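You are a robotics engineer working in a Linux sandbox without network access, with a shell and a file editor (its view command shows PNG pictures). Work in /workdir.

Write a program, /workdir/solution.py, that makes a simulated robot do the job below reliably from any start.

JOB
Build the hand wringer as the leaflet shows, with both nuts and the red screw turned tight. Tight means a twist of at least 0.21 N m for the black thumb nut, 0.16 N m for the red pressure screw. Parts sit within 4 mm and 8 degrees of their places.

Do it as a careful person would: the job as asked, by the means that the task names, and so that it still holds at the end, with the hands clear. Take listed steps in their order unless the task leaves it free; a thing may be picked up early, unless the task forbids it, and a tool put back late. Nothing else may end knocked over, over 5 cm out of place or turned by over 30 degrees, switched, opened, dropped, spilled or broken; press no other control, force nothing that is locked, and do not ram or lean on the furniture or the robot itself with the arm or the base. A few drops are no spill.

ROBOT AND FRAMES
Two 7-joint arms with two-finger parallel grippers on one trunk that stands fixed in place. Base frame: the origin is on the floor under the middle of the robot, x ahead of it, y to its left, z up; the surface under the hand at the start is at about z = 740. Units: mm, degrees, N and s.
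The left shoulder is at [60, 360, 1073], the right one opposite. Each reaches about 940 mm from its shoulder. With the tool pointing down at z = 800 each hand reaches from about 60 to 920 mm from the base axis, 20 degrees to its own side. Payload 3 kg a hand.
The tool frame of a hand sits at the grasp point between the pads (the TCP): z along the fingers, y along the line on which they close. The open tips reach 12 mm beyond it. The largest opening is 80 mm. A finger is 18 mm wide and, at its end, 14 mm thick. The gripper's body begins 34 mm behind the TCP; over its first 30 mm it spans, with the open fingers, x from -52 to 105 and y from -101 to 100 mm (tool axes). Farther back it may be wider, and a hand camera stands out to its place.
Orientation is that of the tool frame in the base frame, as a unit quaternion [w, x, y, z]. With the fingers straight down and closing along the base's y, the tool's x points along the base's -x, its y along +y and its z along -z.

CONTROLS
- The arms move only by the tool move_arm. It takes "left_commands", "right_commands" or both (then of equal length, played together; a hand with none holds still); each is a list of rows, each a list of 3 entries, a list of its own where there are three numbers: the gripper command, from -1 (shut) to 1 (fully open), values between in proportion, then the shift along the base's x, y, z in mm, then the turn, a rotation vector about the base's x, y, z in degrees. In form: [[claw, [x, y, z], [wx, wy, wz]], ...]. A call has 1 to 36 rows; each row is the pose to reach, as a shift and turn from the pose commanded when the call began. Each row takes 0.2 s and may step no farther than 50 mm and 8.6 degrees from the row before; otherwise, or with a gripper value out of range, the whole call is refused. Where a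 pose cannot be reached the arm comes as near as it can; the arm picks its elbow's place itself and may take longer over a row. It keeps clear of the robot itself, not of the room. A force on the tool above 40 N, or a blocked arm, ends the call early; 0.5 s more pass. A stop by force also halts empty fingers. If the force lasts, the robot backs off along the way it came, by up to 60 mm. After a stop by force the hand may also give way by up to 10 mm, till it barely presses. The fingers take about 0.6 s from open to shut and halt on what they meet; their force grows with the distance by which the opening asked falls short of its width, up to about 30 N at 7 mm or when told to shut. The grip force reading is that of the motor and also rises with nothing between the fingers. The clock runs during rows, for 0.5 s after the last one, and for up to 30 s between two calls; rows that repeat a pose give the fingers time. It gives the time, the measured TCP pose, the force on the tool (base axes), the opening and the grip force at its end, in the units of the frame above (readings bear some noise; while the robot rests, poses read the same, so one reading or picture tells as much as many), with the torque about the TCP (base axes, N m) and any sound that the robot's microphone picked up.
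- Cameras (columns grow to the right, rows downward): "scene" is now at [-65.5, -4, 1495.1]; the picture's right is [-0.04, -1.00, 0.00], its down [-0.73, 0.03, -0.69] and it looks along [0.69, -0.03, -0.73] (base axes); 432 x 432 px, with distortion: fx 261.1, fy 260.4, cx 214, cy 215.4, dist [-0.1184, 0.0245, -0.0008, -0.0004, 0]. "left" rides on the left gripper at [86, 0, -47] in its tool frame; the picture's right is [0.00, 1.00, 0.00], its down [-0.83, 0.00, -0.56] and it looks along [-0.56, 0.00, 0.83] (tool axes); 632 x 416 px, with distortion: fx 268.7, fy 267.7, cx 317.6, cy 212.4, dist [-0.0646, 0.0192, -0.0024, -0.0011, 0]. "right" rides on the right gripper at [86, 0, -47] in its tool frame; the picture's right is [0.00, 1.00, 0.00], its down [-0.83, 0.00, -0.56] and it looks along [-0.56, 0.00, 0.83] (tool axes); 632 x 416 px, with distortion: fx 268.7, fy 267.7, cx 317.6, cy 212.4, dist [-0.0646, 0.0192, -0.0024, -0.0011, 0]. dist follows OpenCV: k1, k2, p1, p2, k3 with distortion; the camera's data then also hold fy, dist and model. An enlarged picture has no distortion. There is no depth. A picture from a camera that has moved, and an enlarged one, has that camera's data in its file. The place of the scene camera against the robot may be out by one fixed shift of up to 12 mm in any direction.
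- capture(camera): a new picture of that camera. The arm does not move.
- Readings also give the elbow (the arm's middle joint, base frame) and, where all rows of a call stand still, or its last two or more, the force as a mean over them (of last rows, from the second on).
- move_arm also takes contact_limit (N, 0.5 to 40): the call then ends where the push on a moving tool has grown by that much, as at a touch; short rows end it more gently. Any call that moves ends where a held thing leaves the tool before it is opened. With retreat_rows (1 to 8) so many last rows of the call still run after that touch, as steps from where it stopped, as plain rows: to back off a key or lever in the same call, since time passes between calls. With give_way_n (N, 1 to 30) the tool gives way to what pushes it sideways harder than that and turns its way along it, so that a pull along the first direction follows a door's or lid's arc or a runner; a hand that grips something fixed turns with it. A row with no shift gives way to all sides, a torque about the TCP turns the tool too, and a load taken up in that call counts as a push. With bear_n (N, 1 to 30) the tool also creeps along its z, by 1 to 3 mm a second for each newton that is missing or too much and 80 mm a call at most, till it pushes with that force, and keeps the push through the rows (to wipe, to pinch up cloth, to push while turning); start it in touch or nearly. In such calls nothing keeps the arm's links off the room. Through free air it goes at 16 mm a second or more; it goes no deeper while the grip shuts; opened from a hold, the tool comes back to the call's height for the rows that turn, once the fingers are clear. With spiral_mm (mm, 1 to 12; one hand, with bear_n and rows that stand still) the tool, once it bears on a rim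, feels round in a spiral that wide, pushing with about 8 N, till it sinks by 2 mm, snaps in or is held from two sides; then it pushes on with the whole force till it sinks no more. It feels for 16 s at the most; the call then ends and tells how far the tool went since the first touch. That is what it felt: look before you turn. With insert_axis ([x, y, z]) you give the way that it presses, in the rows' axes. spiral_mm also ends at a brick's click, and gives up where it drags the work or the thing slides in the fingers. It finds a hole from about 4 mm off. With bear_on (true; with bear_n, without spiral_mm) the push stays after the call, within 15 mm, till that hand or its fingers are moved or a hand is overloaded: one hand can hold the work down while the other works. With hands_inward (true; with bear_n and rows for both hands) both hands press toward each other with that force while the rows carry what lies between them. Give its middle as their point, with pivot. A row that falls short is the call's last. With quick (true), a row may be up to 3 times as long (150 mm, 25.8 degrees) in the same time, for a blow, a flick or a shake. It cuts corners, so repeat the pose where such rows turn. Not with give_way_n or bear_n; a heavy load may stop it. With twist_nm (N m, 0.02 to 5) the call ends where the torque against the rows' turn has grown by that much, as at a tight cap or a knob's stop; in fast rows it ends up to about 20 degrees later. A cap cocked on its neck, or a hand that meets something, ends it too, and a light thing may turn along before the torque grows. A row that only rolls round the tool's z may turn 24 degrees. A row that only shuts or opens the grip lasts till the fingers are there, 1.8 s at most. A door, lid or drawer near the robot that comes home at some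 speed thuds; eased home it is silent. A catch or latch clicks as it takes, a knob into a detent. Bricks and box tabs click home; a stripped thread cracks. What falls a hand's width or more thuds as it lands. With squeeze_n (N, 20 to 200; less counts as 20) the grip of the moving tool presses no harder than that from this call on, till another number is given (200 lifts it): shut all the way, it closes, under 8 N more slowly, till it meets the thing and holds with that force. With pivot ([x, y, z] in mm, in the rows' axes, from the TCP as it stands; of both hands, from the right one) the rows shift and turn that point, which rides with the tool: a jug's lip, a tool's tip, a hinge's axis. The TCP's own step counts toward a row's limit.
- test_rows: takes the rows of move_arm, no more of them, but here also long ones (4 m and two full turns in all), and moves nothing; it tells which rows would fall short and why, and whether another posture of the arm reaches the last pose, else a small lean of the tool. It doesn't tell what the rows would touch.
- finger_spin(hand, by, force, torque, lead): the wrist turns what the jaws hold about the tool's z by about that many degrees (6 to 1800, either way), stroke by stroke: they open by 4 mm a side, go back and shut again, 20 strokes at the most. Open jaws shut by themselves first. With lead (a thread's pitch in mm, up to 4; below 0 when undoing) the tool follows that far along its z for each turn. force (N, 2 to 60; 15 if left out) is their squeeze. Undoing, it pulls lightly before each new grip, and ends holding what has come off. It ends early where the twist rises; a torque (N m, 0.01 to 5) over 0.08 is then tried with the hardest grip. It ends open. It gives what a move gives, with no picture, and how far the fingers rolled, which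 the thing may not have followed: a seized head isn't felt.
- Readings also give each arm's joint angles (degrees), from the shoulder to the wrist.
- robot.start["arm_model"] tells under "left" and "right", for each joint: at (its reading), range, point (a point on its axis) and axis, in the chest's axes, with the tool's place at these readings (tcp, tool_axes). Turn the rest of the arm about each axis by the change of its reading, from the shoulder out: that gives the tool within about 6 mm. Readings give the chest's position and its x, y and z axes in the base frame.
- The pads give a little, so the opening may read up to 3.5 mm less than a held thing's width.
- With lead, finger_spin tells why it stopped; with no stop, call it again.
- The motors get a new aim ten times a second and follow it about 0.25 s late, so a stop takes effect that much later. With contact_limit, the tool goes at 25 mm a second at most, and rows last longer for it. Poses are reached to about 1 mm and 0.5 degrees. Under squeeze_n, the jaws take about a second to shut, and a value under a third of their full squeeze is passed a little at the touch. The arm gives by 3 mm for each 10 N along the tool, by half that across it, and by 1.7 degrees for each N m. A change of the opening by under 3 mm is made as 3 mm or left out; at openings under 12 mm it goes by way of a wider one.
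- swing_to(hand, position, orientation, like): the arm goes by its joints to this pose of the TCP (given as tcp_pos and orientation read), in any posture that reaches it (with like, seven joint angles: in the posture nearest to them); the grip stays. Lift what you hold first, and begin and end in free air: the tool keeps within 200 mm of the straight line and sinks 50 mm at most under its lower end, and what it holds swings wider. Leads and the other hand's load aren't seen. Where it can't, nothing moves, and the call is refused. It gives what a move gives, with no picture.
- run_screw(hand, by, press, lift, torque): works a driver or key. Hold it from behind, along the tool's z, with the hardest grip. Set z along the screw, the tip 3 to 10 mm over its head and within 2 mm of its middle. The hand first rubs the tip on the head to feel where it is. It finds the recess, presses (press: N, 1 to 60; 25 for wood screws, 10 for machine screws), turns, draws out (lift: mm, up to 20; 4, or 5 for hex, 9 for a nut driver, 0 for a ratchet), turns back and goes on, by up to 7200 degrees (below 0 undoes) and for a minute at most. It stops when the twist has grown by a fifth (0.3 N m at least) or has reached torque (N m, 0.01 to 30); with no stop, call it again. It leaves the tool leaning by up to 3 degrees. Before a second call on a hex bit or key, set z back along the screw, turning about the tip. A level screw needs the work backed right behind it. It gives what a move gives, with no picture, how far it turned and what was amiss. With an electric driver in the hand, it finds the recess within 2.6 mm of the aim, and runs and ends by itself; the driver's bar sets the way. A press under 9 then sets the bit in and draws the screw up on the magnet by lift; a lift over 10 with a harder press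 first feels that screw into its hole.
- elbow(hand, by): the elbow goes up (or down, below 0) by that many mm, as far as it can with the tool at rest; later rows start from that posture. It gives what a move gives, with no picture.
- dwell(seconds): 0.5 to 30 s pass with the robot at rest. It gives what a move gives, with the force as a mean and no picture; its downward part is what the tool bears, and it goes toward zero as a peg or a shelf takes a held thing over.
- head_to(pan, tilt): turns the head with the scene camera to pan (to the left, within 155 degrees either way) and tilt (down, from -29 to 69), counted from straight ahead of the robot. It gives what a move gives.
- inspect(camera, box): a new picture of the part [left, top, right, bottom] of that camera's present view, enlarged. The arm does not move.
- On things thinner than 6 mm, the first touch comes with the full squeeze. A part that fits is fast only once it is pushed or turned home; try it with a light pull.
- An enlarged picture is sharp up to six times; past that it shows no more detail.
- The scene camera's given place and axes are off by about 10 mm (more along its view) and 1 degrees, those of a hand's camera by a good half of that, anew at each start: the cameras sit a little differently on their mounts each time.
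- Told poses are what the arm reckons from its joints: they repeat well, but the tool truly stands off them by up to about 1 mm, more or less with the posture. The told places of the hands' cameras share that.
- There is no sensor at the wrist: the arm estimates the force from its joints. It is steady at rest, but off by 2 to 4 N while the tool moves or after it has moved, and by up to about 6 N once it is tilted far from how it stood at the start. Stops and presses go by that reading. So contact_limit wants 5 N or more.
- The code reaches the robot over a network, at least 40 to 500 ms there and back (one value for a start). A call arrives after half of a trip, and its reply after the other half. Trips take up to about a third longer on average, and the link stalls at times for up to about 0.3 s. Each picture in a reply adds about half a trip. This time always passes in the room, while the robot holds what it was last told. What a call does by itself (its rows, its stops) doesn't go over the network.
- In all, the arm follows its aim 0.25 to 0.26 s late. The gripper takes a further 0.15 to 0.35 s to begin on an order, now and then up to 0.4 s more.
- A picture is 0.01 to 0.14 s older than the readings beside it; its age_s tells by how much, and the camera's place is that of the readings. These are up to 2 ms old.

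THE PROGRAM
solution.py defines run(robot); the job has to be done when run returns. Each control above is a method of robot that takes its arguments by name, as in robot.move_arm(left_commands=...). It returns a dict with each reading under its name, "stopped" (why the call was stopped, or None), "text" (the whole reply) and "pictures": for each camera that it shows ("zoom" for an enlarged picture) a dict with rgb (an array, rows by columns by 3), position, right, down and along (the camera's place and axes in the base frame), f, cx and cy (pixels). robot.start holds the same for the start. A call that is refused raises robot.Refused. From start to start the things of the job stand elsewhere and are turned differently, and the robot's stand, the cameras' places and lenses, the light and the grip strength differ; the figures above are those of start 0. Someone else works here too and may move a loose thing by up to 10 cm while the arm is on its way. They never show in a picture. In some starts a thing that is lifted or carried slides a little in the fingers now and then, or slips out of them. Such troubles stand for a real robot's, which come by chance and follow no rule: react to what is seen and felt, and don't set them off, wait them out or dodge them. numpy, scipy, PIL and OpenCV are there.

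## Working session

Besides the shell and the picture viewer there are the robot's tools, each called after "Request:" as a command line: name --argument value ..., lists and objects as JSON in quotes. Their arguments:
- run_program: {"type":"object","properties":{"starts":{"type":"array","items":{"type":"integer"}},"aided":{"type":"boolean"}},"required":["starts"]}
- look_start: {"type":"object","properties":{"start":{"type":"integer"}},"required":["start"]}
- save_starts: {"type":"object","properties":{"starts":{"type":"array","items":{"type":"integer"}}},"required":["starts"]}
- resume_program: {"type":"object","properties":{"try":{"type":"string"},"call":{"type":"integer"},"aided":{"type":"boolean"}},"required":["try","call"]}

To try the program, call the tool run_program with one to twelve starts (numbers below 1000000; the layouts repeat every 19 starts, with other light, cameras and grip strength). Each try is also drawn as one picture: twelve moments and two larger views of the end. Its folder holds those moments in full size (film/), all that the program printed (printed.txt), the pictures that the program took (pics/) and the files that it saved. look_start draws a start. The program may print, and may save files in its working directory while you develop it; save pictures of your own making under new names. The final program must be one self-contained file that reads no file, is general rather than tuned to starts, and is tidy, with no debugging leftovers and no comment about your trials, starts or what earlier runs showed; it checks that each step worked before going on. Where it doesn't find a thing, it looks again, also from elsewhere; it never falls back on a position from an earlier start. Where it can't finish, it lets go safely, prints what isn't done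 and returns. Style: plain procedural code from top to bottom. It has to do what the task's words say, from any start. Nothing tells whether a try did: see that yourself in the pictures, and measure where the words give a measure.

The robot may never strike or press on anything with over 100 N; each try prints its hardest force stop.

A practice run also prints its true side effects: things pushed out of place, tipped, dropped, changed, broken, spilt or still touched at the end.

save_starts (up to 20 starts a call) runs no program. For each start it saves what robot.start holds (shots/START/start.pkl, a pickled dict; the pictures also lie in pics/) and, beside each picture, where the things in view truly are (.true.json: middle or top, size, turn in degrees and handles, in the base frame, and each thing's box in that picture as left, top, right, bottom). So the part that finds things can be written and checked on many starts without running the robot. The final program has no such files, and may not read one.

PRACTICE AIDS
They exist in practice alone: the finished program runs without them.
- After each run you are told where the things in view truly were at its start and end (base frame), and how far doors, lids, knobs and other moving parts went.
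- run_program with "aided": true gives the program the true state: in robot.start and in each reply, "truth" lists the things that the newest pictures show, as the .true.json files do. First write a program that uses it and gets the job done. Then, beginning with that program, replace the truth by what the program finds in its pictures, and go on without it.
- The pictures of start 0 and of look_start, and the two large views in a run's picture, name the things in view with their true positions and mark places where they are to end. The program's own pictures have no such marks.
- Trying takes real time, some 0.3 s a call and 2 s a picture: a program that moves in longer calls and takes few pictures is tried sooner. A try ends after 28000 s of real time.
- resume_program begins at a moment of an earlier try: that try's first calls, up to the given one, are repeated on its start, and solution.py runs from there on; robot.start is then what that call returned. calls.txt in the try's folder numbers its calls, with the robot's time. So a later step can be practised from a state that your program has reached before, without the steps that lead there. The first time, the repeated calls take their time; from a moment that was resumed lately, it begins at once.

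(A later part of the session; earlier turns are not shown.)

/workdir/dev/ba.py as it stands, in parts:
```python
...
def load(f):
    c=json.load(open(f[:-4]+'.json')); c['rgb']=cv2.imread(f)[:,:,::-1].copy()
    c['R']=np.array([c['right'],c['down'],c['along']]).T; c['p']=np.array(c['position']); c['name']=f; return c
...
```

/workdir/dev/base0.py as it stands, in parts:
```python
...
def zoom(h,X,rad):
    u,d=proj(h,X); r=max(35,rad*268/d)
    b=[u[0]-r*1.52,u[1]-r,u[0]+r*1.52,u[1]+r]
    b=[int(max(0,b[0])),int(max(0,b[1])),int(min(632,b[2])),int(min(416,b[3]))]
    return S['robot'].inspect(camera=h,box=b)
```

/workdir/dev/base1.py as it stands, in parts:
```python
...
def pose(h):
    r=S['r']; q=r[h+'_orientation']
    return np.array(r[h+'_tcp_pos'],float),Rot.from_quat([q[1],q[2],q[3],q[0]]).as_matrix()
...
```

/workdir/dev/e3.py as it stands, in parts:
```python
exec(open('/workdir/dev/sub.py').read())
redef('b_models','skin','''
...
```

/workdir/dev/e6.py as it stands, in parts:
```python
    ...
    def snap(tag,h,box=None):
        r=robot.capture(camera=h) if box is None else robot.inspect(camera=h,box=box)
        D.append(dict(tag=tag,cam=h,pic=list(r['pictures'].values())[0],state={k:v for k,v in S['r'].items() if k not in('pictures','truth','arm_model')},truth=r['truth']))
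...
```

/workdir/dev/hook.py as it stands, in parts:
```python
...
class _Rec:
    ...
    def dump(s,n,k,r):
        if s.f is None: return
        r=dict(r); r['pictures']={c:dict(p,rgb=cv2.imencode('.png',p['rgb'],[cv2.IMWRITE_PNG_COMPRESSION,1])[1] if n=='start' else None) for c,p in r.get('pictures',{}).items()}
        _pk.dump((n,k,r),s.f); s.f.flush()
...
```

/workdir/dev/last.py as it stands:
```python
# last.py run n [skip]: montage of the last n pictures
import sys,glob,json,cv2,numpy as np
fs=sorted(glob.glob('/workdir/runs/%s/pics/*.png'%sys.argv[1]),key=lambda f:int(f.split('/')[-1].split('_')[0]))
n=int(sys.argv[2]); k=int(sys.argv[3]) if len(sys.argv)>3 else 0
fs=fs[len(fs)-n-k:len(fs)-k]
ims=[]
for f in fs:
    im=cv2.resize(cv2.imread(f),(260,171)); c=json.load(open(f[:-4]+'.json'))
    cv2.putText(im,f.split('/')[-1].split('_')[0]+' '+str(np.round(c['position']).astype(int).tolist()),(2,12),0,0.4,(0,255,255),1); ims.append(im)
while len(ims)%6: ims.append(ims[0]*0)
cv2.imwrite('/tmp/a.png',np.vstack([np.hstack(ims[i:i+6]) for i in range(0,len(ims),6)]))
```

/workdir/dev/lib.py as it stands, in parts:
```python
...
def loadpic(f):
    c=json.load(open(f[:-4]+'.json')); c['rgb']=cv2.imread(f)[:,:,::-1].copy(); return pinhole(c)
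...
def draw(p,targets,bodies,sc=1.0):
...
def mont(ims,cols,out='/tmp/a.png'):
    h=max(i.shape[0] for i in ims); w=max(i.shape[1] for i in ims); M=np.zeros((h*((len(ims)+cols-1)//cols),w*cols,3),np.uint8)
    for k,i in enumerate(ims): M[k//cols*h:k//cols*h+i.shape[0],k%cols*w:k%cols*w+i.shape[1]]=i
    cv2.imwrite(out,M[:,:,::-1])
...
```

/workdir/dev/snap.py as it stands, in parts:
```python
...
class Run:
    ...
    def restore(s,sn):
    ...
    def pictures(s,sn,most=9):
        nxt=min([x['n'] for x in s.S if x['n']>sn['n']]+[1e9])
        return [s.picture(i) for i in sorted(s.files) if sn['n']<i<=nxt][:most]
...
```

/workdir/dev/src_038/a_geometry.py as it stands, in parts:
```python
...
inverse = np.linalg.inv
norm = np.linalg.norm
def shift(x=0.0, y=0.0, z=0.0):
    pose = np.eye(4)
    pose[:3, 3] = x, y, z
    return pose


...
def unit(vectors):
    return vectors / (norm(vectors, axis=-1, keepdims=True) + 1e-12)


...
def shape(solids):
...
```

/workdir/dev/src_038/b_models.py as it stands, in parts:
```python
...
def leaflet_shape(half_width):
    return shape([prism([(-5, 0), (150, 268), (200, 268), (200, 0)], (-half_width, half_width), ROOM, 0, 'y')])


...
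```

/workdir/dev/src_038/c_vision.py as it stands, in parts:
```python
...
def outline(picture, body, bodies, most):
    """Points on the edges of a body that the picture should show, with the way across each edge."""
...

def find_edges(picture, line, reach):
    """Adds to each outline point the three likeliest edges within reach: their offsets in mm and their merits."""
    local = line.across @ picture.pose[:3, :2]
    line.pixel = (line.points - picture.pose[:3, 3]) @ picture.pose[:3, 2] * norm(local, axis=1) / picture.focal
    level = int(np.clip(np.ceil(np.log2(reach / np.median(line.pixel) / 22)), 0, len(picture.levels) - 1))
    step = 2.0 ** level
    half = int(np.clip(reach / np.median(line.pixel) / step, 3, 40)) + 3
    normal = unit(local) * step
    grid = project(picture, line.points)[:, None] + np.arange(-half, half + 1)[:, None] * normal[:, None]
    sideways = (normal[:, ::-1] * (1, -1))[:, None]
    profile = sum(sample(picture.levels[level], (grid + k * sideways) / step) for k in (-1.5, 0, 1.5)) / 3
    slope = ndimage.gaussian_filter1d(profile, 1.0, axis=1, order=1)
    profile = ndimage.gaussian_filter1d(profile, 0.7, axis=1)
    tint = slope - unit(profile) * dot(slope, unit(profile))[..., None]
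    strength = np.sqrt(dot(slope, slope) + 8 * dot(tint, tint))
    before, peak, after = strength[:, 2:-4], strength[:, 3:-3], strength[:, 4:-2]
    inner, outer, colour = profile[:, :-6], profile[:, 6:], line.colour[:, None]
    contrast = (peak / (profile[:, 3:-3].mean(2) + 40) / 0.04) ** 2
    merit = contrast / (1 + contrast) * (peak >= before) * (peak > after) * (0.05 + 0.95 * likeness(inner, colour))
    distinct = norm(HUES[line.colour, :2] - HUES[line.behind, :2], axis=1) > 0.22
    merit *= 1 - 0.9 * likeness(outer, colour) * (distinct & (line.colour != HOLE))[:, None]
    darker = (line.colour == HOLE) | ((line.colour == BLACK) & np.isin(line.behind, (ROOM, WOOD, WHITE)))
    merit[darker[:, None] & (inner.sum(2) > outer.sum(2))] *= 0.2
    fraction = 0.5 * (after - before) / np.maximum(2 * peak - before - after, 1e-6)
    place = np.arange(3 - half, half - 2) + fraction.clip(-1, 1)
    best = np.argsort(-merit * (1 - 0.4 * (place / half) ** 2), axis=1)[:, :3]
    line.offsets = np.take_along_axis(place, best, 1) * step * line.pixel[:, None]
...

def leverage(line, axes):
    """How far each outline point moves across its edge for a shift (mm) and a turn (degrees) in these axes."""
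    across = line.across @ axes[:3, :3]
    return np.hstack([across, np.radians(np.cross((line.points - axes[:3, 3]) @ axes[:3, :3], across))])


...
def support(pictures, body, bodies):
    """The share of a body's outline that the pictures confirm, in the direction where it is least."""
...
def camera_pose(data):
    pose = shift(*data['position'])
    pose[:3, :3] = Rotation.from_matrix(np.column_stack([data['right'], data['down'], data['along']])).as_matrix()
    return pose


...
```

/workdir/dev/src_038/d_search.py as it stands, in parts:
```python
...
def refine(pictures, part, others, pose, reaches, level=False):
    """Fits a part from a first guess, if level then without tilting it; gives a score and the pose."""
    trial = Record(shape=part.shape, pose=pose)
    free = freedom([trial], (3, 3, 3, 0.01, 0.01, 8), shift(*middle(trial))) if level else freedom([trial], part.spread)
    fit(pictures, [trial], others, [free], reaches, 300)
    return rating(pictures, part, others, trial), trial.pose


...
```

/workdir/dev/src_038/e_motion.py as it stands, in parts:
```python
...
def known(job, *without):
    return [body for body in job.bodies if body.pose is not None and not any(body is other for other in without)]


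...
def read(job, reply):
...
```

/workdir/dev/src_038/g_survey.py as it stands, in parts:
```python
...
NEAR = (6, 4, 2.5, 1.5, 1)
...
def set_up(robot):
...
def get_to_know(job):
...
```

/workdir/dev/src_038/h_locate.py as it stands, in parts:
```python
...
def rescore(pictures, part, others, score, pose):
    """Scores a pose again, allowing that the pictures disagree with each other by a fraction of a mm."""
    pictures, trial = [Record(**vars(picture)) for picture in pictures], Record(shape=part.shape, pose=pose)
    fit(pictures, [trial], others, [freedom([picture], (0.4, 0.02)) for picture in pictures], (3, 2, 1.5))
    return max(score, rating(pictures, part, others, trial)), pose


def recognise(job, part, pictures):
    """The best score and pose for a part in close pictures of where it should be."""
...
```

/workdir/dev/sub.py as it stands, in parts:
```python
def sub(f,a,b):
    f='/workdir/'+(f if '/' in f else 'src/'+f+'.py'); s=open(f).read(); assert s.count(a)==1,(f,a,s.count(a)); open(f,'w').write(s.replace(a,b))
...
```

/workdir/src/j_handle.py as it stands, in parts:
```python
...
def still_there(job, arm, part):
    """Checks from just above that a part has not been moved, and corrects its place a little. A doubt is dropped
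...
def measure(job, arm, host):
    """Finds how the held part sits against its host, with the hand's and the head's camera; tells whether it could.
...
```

View /tmp/a.png

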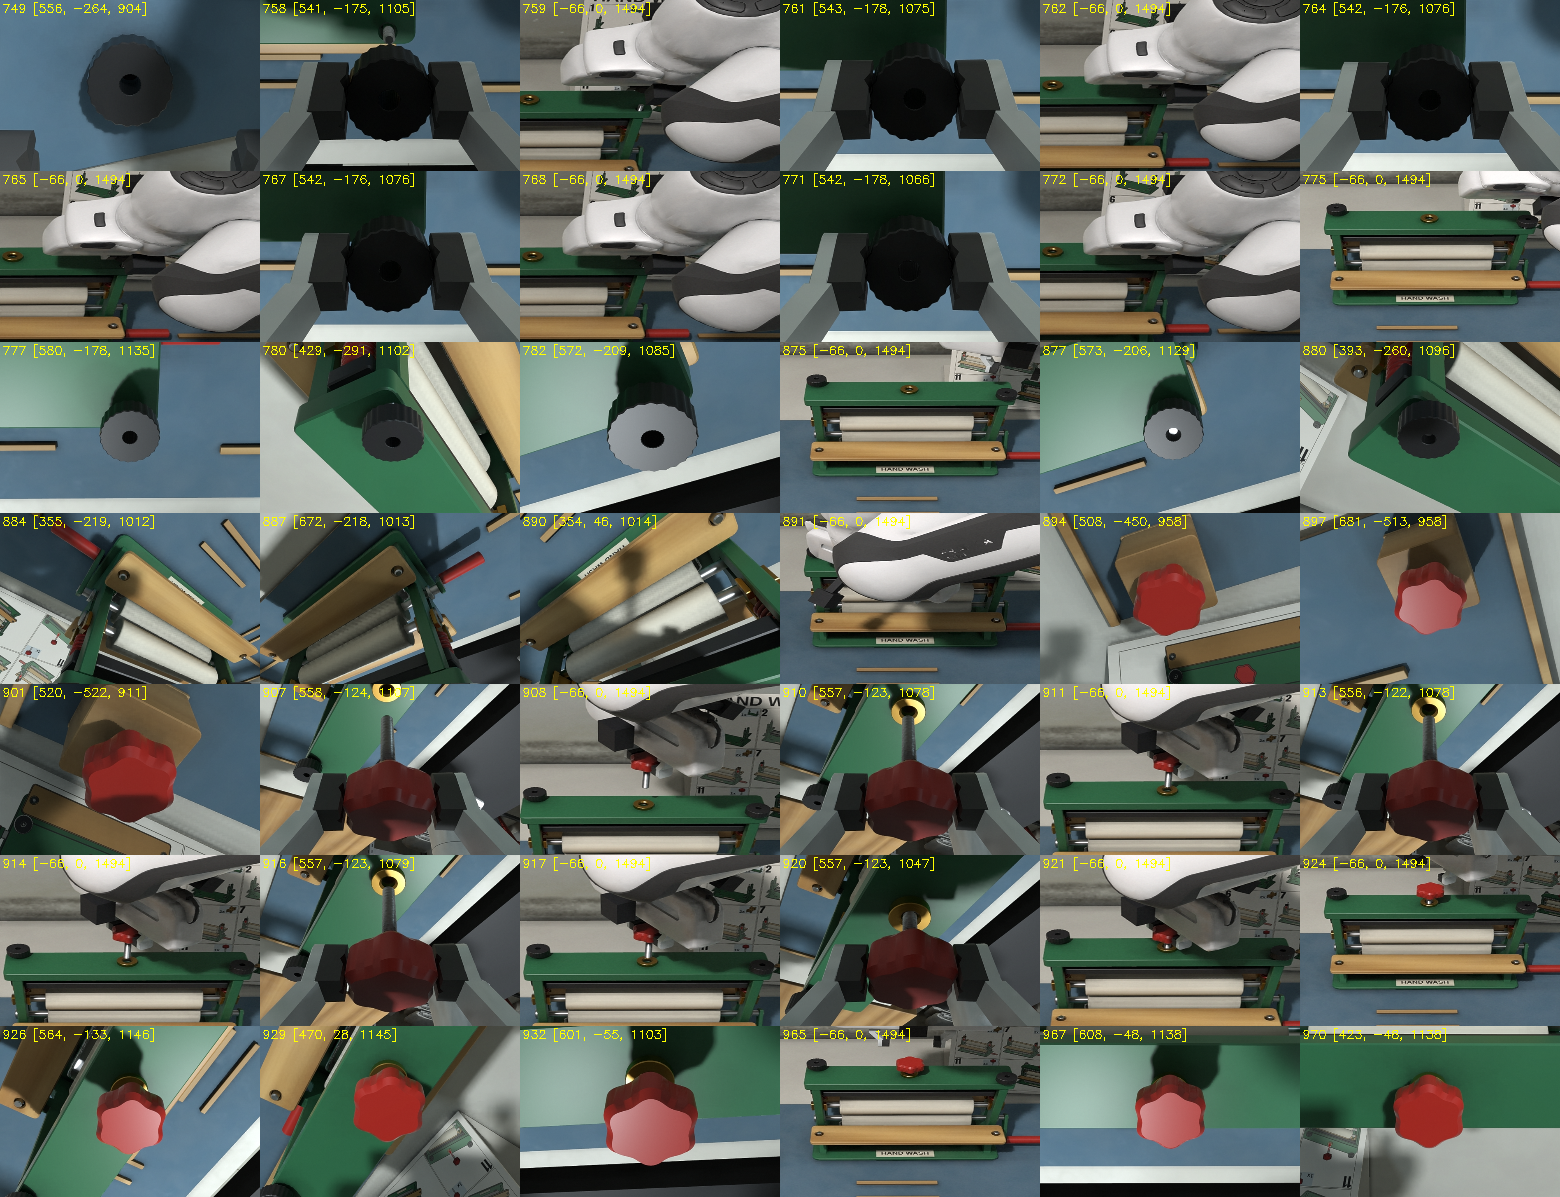

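```bash
cd /workdir; cat > dev/clean.py <<'E'
# replays the survey of a clean run from its pictures alone
exec(open('/workdir/dev/snap.py').read())
class Clean:
    def __init__(s,name,fresh=False):
        s.d='/workdir/runs/'+name
        s.files={int(os.path.basename(f).split('_')[0]):f for f in glob.glob(s.d+'/pics/*zoom.png')}; s.ids=sorted(s.files)
        def raw(f):
            c=json.load(open(f[:-4]+'.json')); c['rgb']=cv2.imread(f)[:,:,::-1].copy(); return c
        st={'pictures':{c:raw(s.d+'/pics/000_%s.png'%c) for c in('scene','left','right')}}
        for a in('left','right'):
            T=camera_pose(st['pictures'][a])@inverse(CAMT)
            st.update({a+'_tcp_pos':T[:3,3],a+'_orientation':np.roll(Rotation.from_matrix(T[:3,:3]).as_quat(),1),a+'_opening':80,a+'_moment':[0]*3,a+'_joint angles':[0]*7,a+'_elbow':[0]*3})
        job=s.job=set_up(Record(start=st))
        cache='/tmp/clean_%s.pkl'%name
        if os.path.exists(cache) and not fresh:
            sn=pickle.load(open(cache,'rb'))
            for b,p in zip(job.bodies,sn['poses']): b.pose=p
            job.leaflet.shape=leaflet_shape(sn['leaf'])
            for c,v in zip(s.cams(),sn['cams']): c.mount,c.gain=v
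            return
        q=list(s.ids); G=globals(); keep={k:G[k] for k in('photograph','travel','slide','turn_head')}
        G.update(photograph=lambda job,cam,*a:s.picture(q.pop(0),cam),travel=lambda *a:True,slide=lambda *a:True,turn_head=lambda *a:None)
        get_to_know(job); G.update(keep)
        pickle.dump(dict(poses=[b.pose for b in job.bodies],leaf=job.leaflet.shape.high[1],cams=[(c.mount,c.gain) for c in s.cams()]),open(cache,'wb'))
    def cams(s): return s.job.scene,s.job.arms[0].camera,s.job.arms[1].camera
    def picture(s,i,cam=None):
        d=loadpic(s.files[i]); job=s.job
        if cam is None and d['position'][2]>1450: cam=job.scene
        if isinstance(cam,int): cam=job.arms[cam].camera
        if cam is None:
            return max((s.picture(i,a.camera) for a in job.arms),key=lambda p:sum(support([p],b,known(job)) for b in(job.frame,job.board)))
        p=mk(d,cam.arm is not None,cam.mount,cam.gain); p.cam=cam.name; p.n=i; p.arm=cam.arm; return p
    def rel(s,T): return None if T is None else vec(inverse(s.job.frame.pose)@T).round(1)
    def seat(s,n):
        k=0
        for sort in s.job.kit:
            for seat in sort.seats:
                if k<n: p=s.job.parts[k]; p.seat=seat; p.pose=s.job.frame.pose@seat
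                k+=1
if sys.argv[0].endswith('clean.py'):
    for n in sys.argv[1:]:
        t=time.time(); r=Clean(n,True); print(n,vec(r.job.frame.pose),round(time.time()-t))
        for p in r.job.parts: print('  ',p.name,r.rel(p.pose))
E
export OMP_NUM_THREADS=1; python3 dev/clean.py 038_start428 038_start430 038_start434 > /tmp/o1 2>&1 & python3 dev/clean.py 038_start432 038_start435 > /tmp/o2 2>&1; wait; head -16 /tmp/o1; grep 038 /tmp/o1; cat /tmp/o2; python3 dev/last.py 038_start435 132 >/dev/null; python3 - <<'E'
import cv2
im=cv2.imread('/tmp/a.png'); cv2.imwrite('/tmp/a.png',im[171*3:171*9])
E
```

```text
038_start428 [565.27 -49.22 747.55   0.08   0.01  -0.01] 95
   drip gutter [ -90.5 -433.5    0.9    0.    -0.2  -90. ]
   crank roller [-150.1   15.    21.6   -0.1   78.5    0. ]
   apron board [-95.7 313.7   7.4  -0.4  -0.2  90.2]
   apron board [-95.8 395.5   7.3  -0.4  -0.3  90. ]
   plain roller [-90.1 224.7  22.   -0.    0.1  90. ]
   bearing block [ 86.  337.7  -1.8  -1.   -1.1   0.2]
   bearing block [  89.   425.5   -1.3    3.9    4.5 -166.4]
   red spring [ 84.2 223.7   0.5   2.8   1.  134.1]
   red spring [ 84.8 278.6   1.   -0.6   0.6 139.8]
   pressure beam [-143.1 -256.     5.6   -0.2    0.    83.8]
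   top bar [ -90.2 -340.8    6.3   -0.     0.1   90. ]
   thumb nut [  92.  -340.8   -0.3    0.1   -0.6   -0.3]
   thumb nut [  90.1 -232.2   -0.1   -0.7   -1.5  -89.4]
   pressure screw [  77.6 -431.4    3.    -0.1    3.7   88.4]
   screw holder [  79.8 -428.8    0.    -0.1   -0.8   -0.1]
038_start428 [565.27 -49.22 747.55   0.08   0.01  -0.01] 95
038_start430 [515.08 -49.08 748.31   0.08   0.02  -0.  ] 95
038_start434 [515.23   0.36 748.06   0.01  -0.07  -0.  ] 93
038_start432 [614.19   1.07 748.3    0.07   0.1    0.06] 91
   drip gutter [ -90.7 -433.4    0.1   -0.3   -0.1   90. ]
   crank roller [-149.9   15.4   21.5   -0.1   78.6   -0. ]
   apron board [-95.5 395.7   6.4  -0.1  -0.   90. ]
   apron board [-95.3 313.6   6.5  -0.2  -0.   90. ]
   plain roller [-90.  224.5  21.   -0.1   0.   90. ]
   bearing block [129.6 442.5  -5.1  21.   15.2  78.2]
   bearing block [ 85.4 337.6  -0.3  -2.1  -1.1   0.1]
   red spring [ 84.8 223.6   0.1  -0.    0.5 135.4]
   red spring [ 75.  417.4   0.6   0.4  -1.6 -91.6]
   pressure beam [-135.  -252.6    5.2   -0.2   -0.1  -88.5]
   top bar [ -90.1 -340.6    5.9   -0.     0.1   90. ]
   thumb nut [  85.3 -338.8   -1.3   -0.7   -1.3   -0.6]
   thumb nut [  84.8 -278.6   -0.8    0.5    0.9   -0.8]
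   pressure screw [  29.6 -522.5   -9.1   19.7   67.   -28.4]
   screw holder [  79.9 -428.8   -0.8   -0.1   -0.3    0.1]
038_start435 [664.82  50.57 748.58   0.1    0.03   0.05] 92
   drip gutter [ -90.  -433.2    2.2   -1.2    0.9  -90.1]
   crank roller [-149.9   15.2   21.8   -0.1   78.5   -0. ]
   apron board [-95.5 314.    7.1  -0.2  -0.   90. ]
   apron board [-95.6 395.9   7.3  -0.1   0.   89.9]
   plain roller [-90.  225.   21.8  -0.1   0.1  90. ]
   bearing block [ 85.3 338.6   0.4  -0.8  -1.3  -0.2]
   bearing block [ 85.  401.2   0.8   7.5   0.3  -0.3]
   red spring [ 85.  278.4   0.    0.6   1.  177.2]
   red spring [  84.4  223.6   -0.1   -2.3    0.4 -134.3]
   pressure beam [ -90.2 -258.8    5.5   -0.     0.2   90. ]
   top bar [ -90.3 -340.5    5.7    0.1    0.1   90. ]
   thumb nut [  85.9 -290.9   -1.    -1.5    0.4    0.2]
   thumb nut [  98.7 -235.9   -0.9    0.3    2.1   88.4]
   pressure screw [  81.7 -432.6    0.9   -4.5    1.5   89.4]
   screw holder [  79.5 -428.7   -0.5    0.4   -0.3  179.8]
```

View /tmp/a.png

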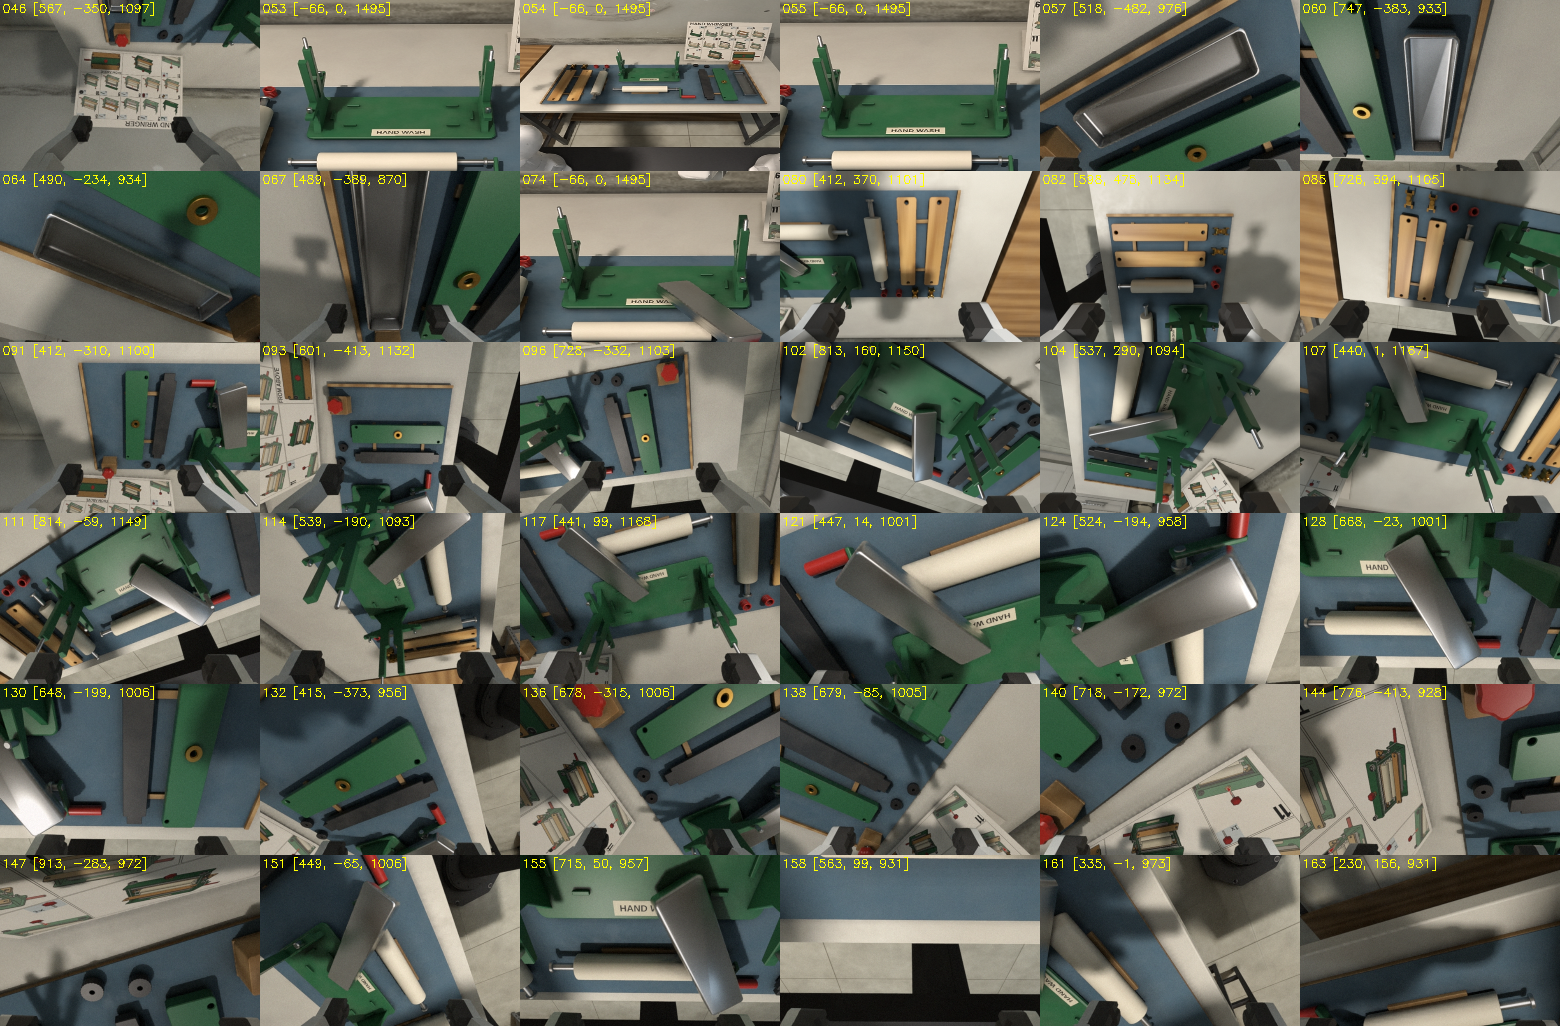

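```bash
cd /workdir; cat > dev/r1.py <<'E'
exec(open('/workdir/dev/clean.py').read())
r=Clean('038_start428'); job=r.job; r.seat(12); part=job.parts[12]
ims=[]
for a,b in((751,755),(765,768),(777,780),(814,816)):
    ps=[r.picture(a,1),r.picture(b,1)]
    A=np.zeros((3,3)); B=np.zeros(3)
    for p in ps:
        d=unit(p.pose[:3,:3]@np.r_[(np.array(p.rgb.shape[1::-1])/2-p.centre)/p.focal,1]); M=np.eye(3)-np.outer(d,d); A+=M; B+=M@p.pose[:3,3]
    c=np.linalg.solve(A,B); part.pose=shift(*c-part.shape.middle)
    s,pose=recognise(job,part,ps); part.pose=pose; print(c,s,r.rel(pose),[len(outline(p,part,known(job),500).points) for p in ps],[outline(p,part,known(job),500).length.sum() for p in ps])
    ims+=[draw(p,[part],known(job),0.6) for p in ps]
mont(ims,4)
E
OMP_NUM_THREADS=1 python3 dev/r1.py
```

```text
[ 301.26 -293.07  744.19] 0.2324767747374877 [-299.4 -270.9   11.8 -159.7  -39.2  -10.7] [64, 124] [np.float64(78.8916704224822), np.float64(130.21197935939736)]
[ 258.14 -313.6   744.5 ] 0.5632339599556577 [-303.5 -290.8   10.4  117.8  136.1   -0.1] [148, 148] [np.float64(146.28698671299213), np.float64(151.47733489856364)]
[ 260.51 -336.56  748.01] 0.5345813236661651 [-299.2 -311.9   16.2  179.7   -8.5    0. ] [148, 150] [np.float64(147.1212814172232), np.float64(151.85747997172777)]
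[ 245.95 -334.23  742.14] 0.6002574286265412 [-321.9 -286.2  -15.5   -0.1   -0.    -1.4] [132, 132] [np.float64(136.80519871674574), np.float64(137.91965700598917)]
```

View /tmp/a.png

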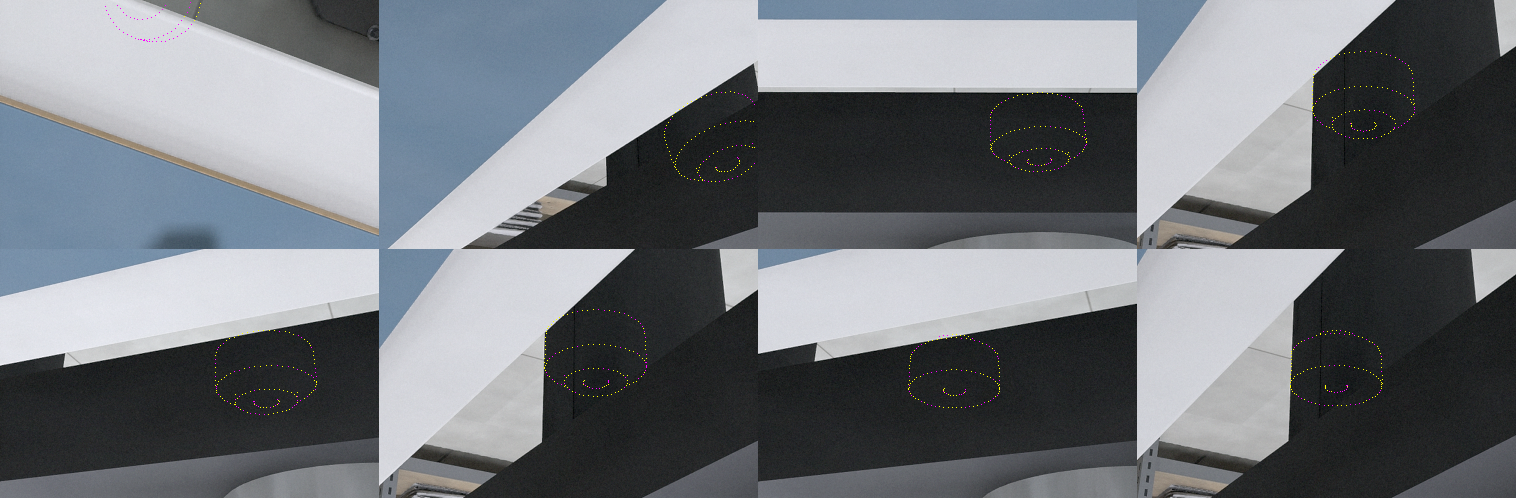

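```bash
cd /workdir; cat dev/sub.py; python3 - <<'E'
exec(open('/workdir/dev/sub.py').read())
sub('c_vision',"""    contrast = (peak / (profile[:, 3:-3].mean(2) + 40) / 0.04) ** 2
""","""    grain = min(2.5 * np.percentile(strength, 25), 2.5)
    contrast = (peak ** 2 - grain ** 2).clip(0) / (0.04 * (profile[:, 3:-3].mean(2) + 40)) ** 2
""")
E
cat > dev/r2.py <<'E'
exec(open('/workdir/dev/snap.py').read())
new=find_edges; src=open('/workdir/dev/src_038/c_vision.py').read(); exec(src[src.index('def find_edges'):src.index('def leverage')]); old=find_edges
out={}
for d in sorted(glob.glob('/workdir/runs/'+sys.argv[1])):
    r=Run(os.path.basename(d))
    for k,sn in enumerate(r.S[:-1]):
        if sn['tag'] not in('look','measure','grasp'): continue
        job,part,arm=r.restore(sn)
        if part.name not in('thumb nut','pressure beam','drip gutter','top bar','bearing block'): continue
        res=[]
        for find_edges in(old,new):
            job,part,arm=r.restore(sn); ps=r.pictures(sn,2)
            if len(ps)<1+(sn['tag']!='grasp'): break
            if sn['tag']=='measure':
                q=list(ps); photograph=lambda *a:q.pop(0); ok=measure(job,arm,job.frame); o=known(job,part)
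                res.append((max(support(ps,part,o),support(ps[:1],part,o)),part.pose))
            elif sn['tag']=='look':
                job,part,arm=r.restore(sn); o=known(job,part); res.append(rescore(ps,part,o,*refine(ps,part,o,part.pose,NEAR)))
            else:
                job,part,arm=r.restore(sn); q=list(ps); photograph=lambda *a:q.pop(0); still_there(job,arm,part); res.append((support(ps[:1],part,known(job,part)),part.pose))
        if len(res)==2: out.setdefault((sn['tag'],part.name),[]).append((res[0][0],res[1][0],norm((res[0][1]-res[1][1])[:3,3]),int(d[-3:]),sn['n']))
for k,v in sorted(out.items()):
    v=np.array(v); v=v[v[:,0]>0.3]; w=v[np.argsort(v[:,1]-v[:,0])[:3]]
    print(k,len(v),'mean',v[:,:3].mean(0),'min',v[:,:2].min(0),'maxd %.1f'%v[:,2].max(),'worst',[(round(a,2),round(b,2),int(s),int(n)) for a,b,c,s,n in w.tolist()])
E
export OMP_NUM_THREADS=1; python3 dev/r1.py; (timeout 500 python3 dev/r2.py '037_start41[2-5]' > /tmp/o1 2>&1 & timeout 500 python3 dev/r2.py '037_start41[6-9]' > /tmp/o2 2>&1; wait); cat /tmp/o1 /tmp/o2
```

```text
def sub(f,a,b):
    f='/workdir/'+(f if '/' in f else 'src/'+f+'.py'); s=open(f).read(); assert s.count(a)==1,(f,a,s.count(a)); open(f,'w').write(s.replace(a,b))
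def redef(f,name,text):
    import re
    f='/workdir/'+(f if '/' in f else 'src/'+f+'.py'); s=open(f).read(); m=re.search(r'^def %s\(.*?(?=\n\n\n|\Z)'%name,s,re.S|re.M); assert m,name
    open(f,'w').write(s[:m.start()]+text.strip('\n')+(s[m.end():] or '\n'))
[ 301.26 -293.07  744.19] 0.022018939303193638 [-266.6 -243.8  -12.6   -0.1   -0.     0.9] [128, 112] [np.float64(146.0830270462919), np.float64(115.12785445601908)]
[ 258.14 -313.6   744.5 ] 0.12488416519794975 [-306.1 -263.4  -10.9   -0.1   -0.    -7.2] [129, 133] [np.float64(134.70886156370193), np.float64(138.5588299354606)]
[ 260.51 -336.56  748.01] 0.21483571568224455 [-292.5 -317.    15.6 -151.2    5.4   54.8] [165, 168] [np.float64(193.26555482810699), np.float64(195.48495525641323)]
[ 245.95 -334.23  742.14] 0.1573668966216257 [-322.7 -284.6  -15.9   -0.1   -0.    -3.5] [133, 132] [np.float64(137.79538849132192), np.float64(137.83937340412137)]
('grasp', 'bearing block') 8 mean [0.82 0.82 0.  ] min [0.76 0.76] maxd 0.0 worst [(0.76, 0.76, 412, 282), (0.85, 0.84, 414, 346), (0.79, 0.79, 415, 304)]
('grasp', 'drip gutter') 6 mean [0.78 0.77 0.  ] min [0.34 0.34] maxd 0.0 worst [(0.7, 0.68, 414, 91), (0.9, 0.9, 414, 57), (0.34, 0.34, 413, 46)]
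('grasp', 'pressure beam') 4 mean [0.8 0.8 0. ] min [0.68 0.67] maxd 0.0 worst [(0.68, 0.67, 413, 504), (0.89, 0.89, 412, 441), (0.7, 0.7, 414, 561)]
('grasp', 'thumb nut') 12 mean [0.7  0.68 0.01] min [0.59 0.59] maxd 0.0 worst [(0.78, 0.73, 414, 688), (0.78, 0.76, 413, 759), (0.67, 0.65, 413, 672)]
('grasp', 'top bar') 4 mean [0.73 0.73 0.  ] min [0.68 0.68] maxd 0.0 worst [(0.74, 0.74, 414, 602), (0.8, 0.8, 415, 550), (0.69, 0.69, 412, 489)]
('look', 'bearing block') 17 mean [0.7  0.69 0.01] min [0.6  0.59] maxd 0.1 worst [(0.73, 0.72, 412, 363), (0.64, 0.63, 413, 403), (0.79, 0.78, 412, 310)]
('look', 'drip gutter') 12 mean [0.69 0.69 0.03] min [0.39 0.39] maxd 0.1 worst [(0.62, 0.58, 413, 65), (0.5, 0.49, 415, 49), (0.81, 0.8, 414, 85)]
('look', 'pressure beam') 8 mean [0.71 0.71 0.05] min [0.6 0.6] maxd 0.2 worst [(0.8, 0.79, 413, 537), (0.69, 0.68, 412, 435), (0.69, 0.67, 415, 495)]
('look', 'thumb nut') 20 mean [0.74 0.73 0.01] min [0.67 0.63] maxd 0.0 worst [(0.67, 0.63, 414, 756), (0.77, 0.74, 415, 581), (0.75, 0.73, 415, 658)]
('look', 'top bar') 9 mean [0.73 0.73 0.02] min [0.45 0.46] maxd 0.2 worst [(0.7, 0.7, 413, 542), (0.62, 0.62, 412, 515), (0.77, 0.77, 414, 677)]
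('measure', 'bearing block') 51 mean [0.78 0.78 0.03] min [0.6 0.6] maxd 0.3 worst [(0.86, 0.84, 412, 335), (0.83, 0.81, 414, 401), (0.86, 0.84, 412, 344)]
('measure', 'drip gutter') 20 mean [0.87 0.87 0.05] min [0.75 0.75] maxd 0.7 worst [(0.82, 0.77, 414, 112), (0.91, 0.91, 413, 81), (0.79, 0.79, 412, 63)]
('measure', 'pressure beam') 29 mean [0.98 0.96 0.06] min [0.85 0.84] maxd 0.4 worst [(1.0, 0.96, 412, 463), (1.0, 0.96, 412, 466), (0.94, 0.92, 414, 570)]
('measure', 'thumb nut') 64 mean [0.84 0.81 0.11] min [0.56 0.62] maxd 1.2 worst [(0.87, 0.63, 414, 797), (0.9, 0.68, 414, 819), (0.82, 0.63, 414, 814)]
('measure', 'top bar') 20 mean [0.81 0.81 0.03] min [0.73 0.72] maxd 0.1 worst [(0.74, 0.73, 414, 611), (0.84, 0.83, 412, 500), (0.82, 0.8, 414, 620)]
('grasp', 'bearing block') 8 mean [0.82 0.82 0.  ] min [0.69 0.69] maxd 0.0 worst [(0.84, 0.84, 416, 297), (0.73, 0.73, 416, 263), (0.83, 0.83, 418, 286)]
('grasp', 'drip gutter') 4 mean [0.95 0.95 0.  ] min [0.91 0.91] maxd 0.0 worst [(0.91, 0.91, 417, 47), (0.97, 0.97, 416, 50), (0.97, 0.97, 419, 54)]
('grasp', 'pressure beam') 4 mean [0.78 0.78 0.  ] min [0.33 0.33] maxd 0.0 worst [(0.33, 0.33, 418, 458), (0.96, 0.96, 416, 425), (0.95, 0.95, 419, 452)]
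('grasp', 'thumb nut') 17 mean [0.68 0.68 0.  ] min [0.59 0.59] maxd 0.0 worst [(0.69, 0.69, 416, 500), (0.65, 0.65, 416, 533), (0.68, 0.68, 418, 667)]
('grasp', 'top bar') 4 mean [0.74 0.74 0.  ] min [0.68 0.68] maxd 0.0 worst [(0.72, 0.72, 417, 522), (0.71, 0.71, 416, 466), (0.68, 0.68, 418, 515)]
('look', 'bearing block') 17 mean [0.7  0.69 0.03] min [0.54 0.57] maxd 0.3 worst [(0.65, 0.64, 416, 284), (0.74, 0.73, 418, 360), (0.58, 0.57, 417, 289)]
('look', 'drip gutter') 8 mean [0.68 0.71 0.3 ] min [0.44 0.43] maxd 1.8 worst [(0.64, 0.63, 417, 43), (0.44, 0.43, 416, 42), (0.74, 0.74, 418, 79)]
('look', 'pressure beam') 9 mean [0.71 0.69 0.06] min [0.56 0.52] maxd 0.5 worst [(0.7, 0.52, 418, 446), (0.66, 0.64, 419, 445), (0.56, 0.55, 418, 462)]
('look', 'thumb nut') 25 mean [0.73 0.73 0.01] min [0.66 0.66] maxd 0.0 worst [(0.69, 0.68, 419, 556), (0.66, 0.66, 416, 584), (0.73, 0.73, 417, 552)]
('look', 'top bar') 8 mean [0.84 0.83 0.  ] min [0.7 0.7] maxd 0.0 worst [(0.7, 0.7, 419, 527), (0.89, 0.89, 419, 494), (0.83, 0.83, 416, 486)]
('measure', 'bearing block') 48 mean [0.81 0.81 0.01] min [0.7  0.69] maxd 0.1 worst [(0.87, 0.86, 419, 363), (0.87, 0.87, 419, 353), (0.81, 0.8, 416, 308)]
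('measure', 'drip gutter') 18 mean [0.9  0.9  0.02] min [0.78 0.78] maxd 0.2 worst [(0.9, 0.88, 417, 65), (0.97, 0.96, 417, 59), (0.92, 0.91, 417, 62)]
('measure', 'pressure beam') 30 mean [0.98 0.97 0.03] min [0.95 0.94] maxd 0.1 worst [(0.99, 0.97, 417, 490), (0.99, 0.98, 417, 484), (1.0, 0.98, 417, 487)]
('measure', 'thumb nut') 45 mean [0.8  0.8  0.06] min [0.64 0.6 ] maxd 0.9 worst [(0.74, 0.68, 417, 667), (0.66, 0.6, 417, 664), (0.67, 0.63, 417, 677)]
('measure', 'top bar') 16 mean [0.81 0.81 0.02] min [0.69 0.7 ] maxd 0.1 worst [(0.83, 0.83, 419, 515), (0.71, 0.7, 418, 529), (0.82, 0.81, 418, 523)]
```

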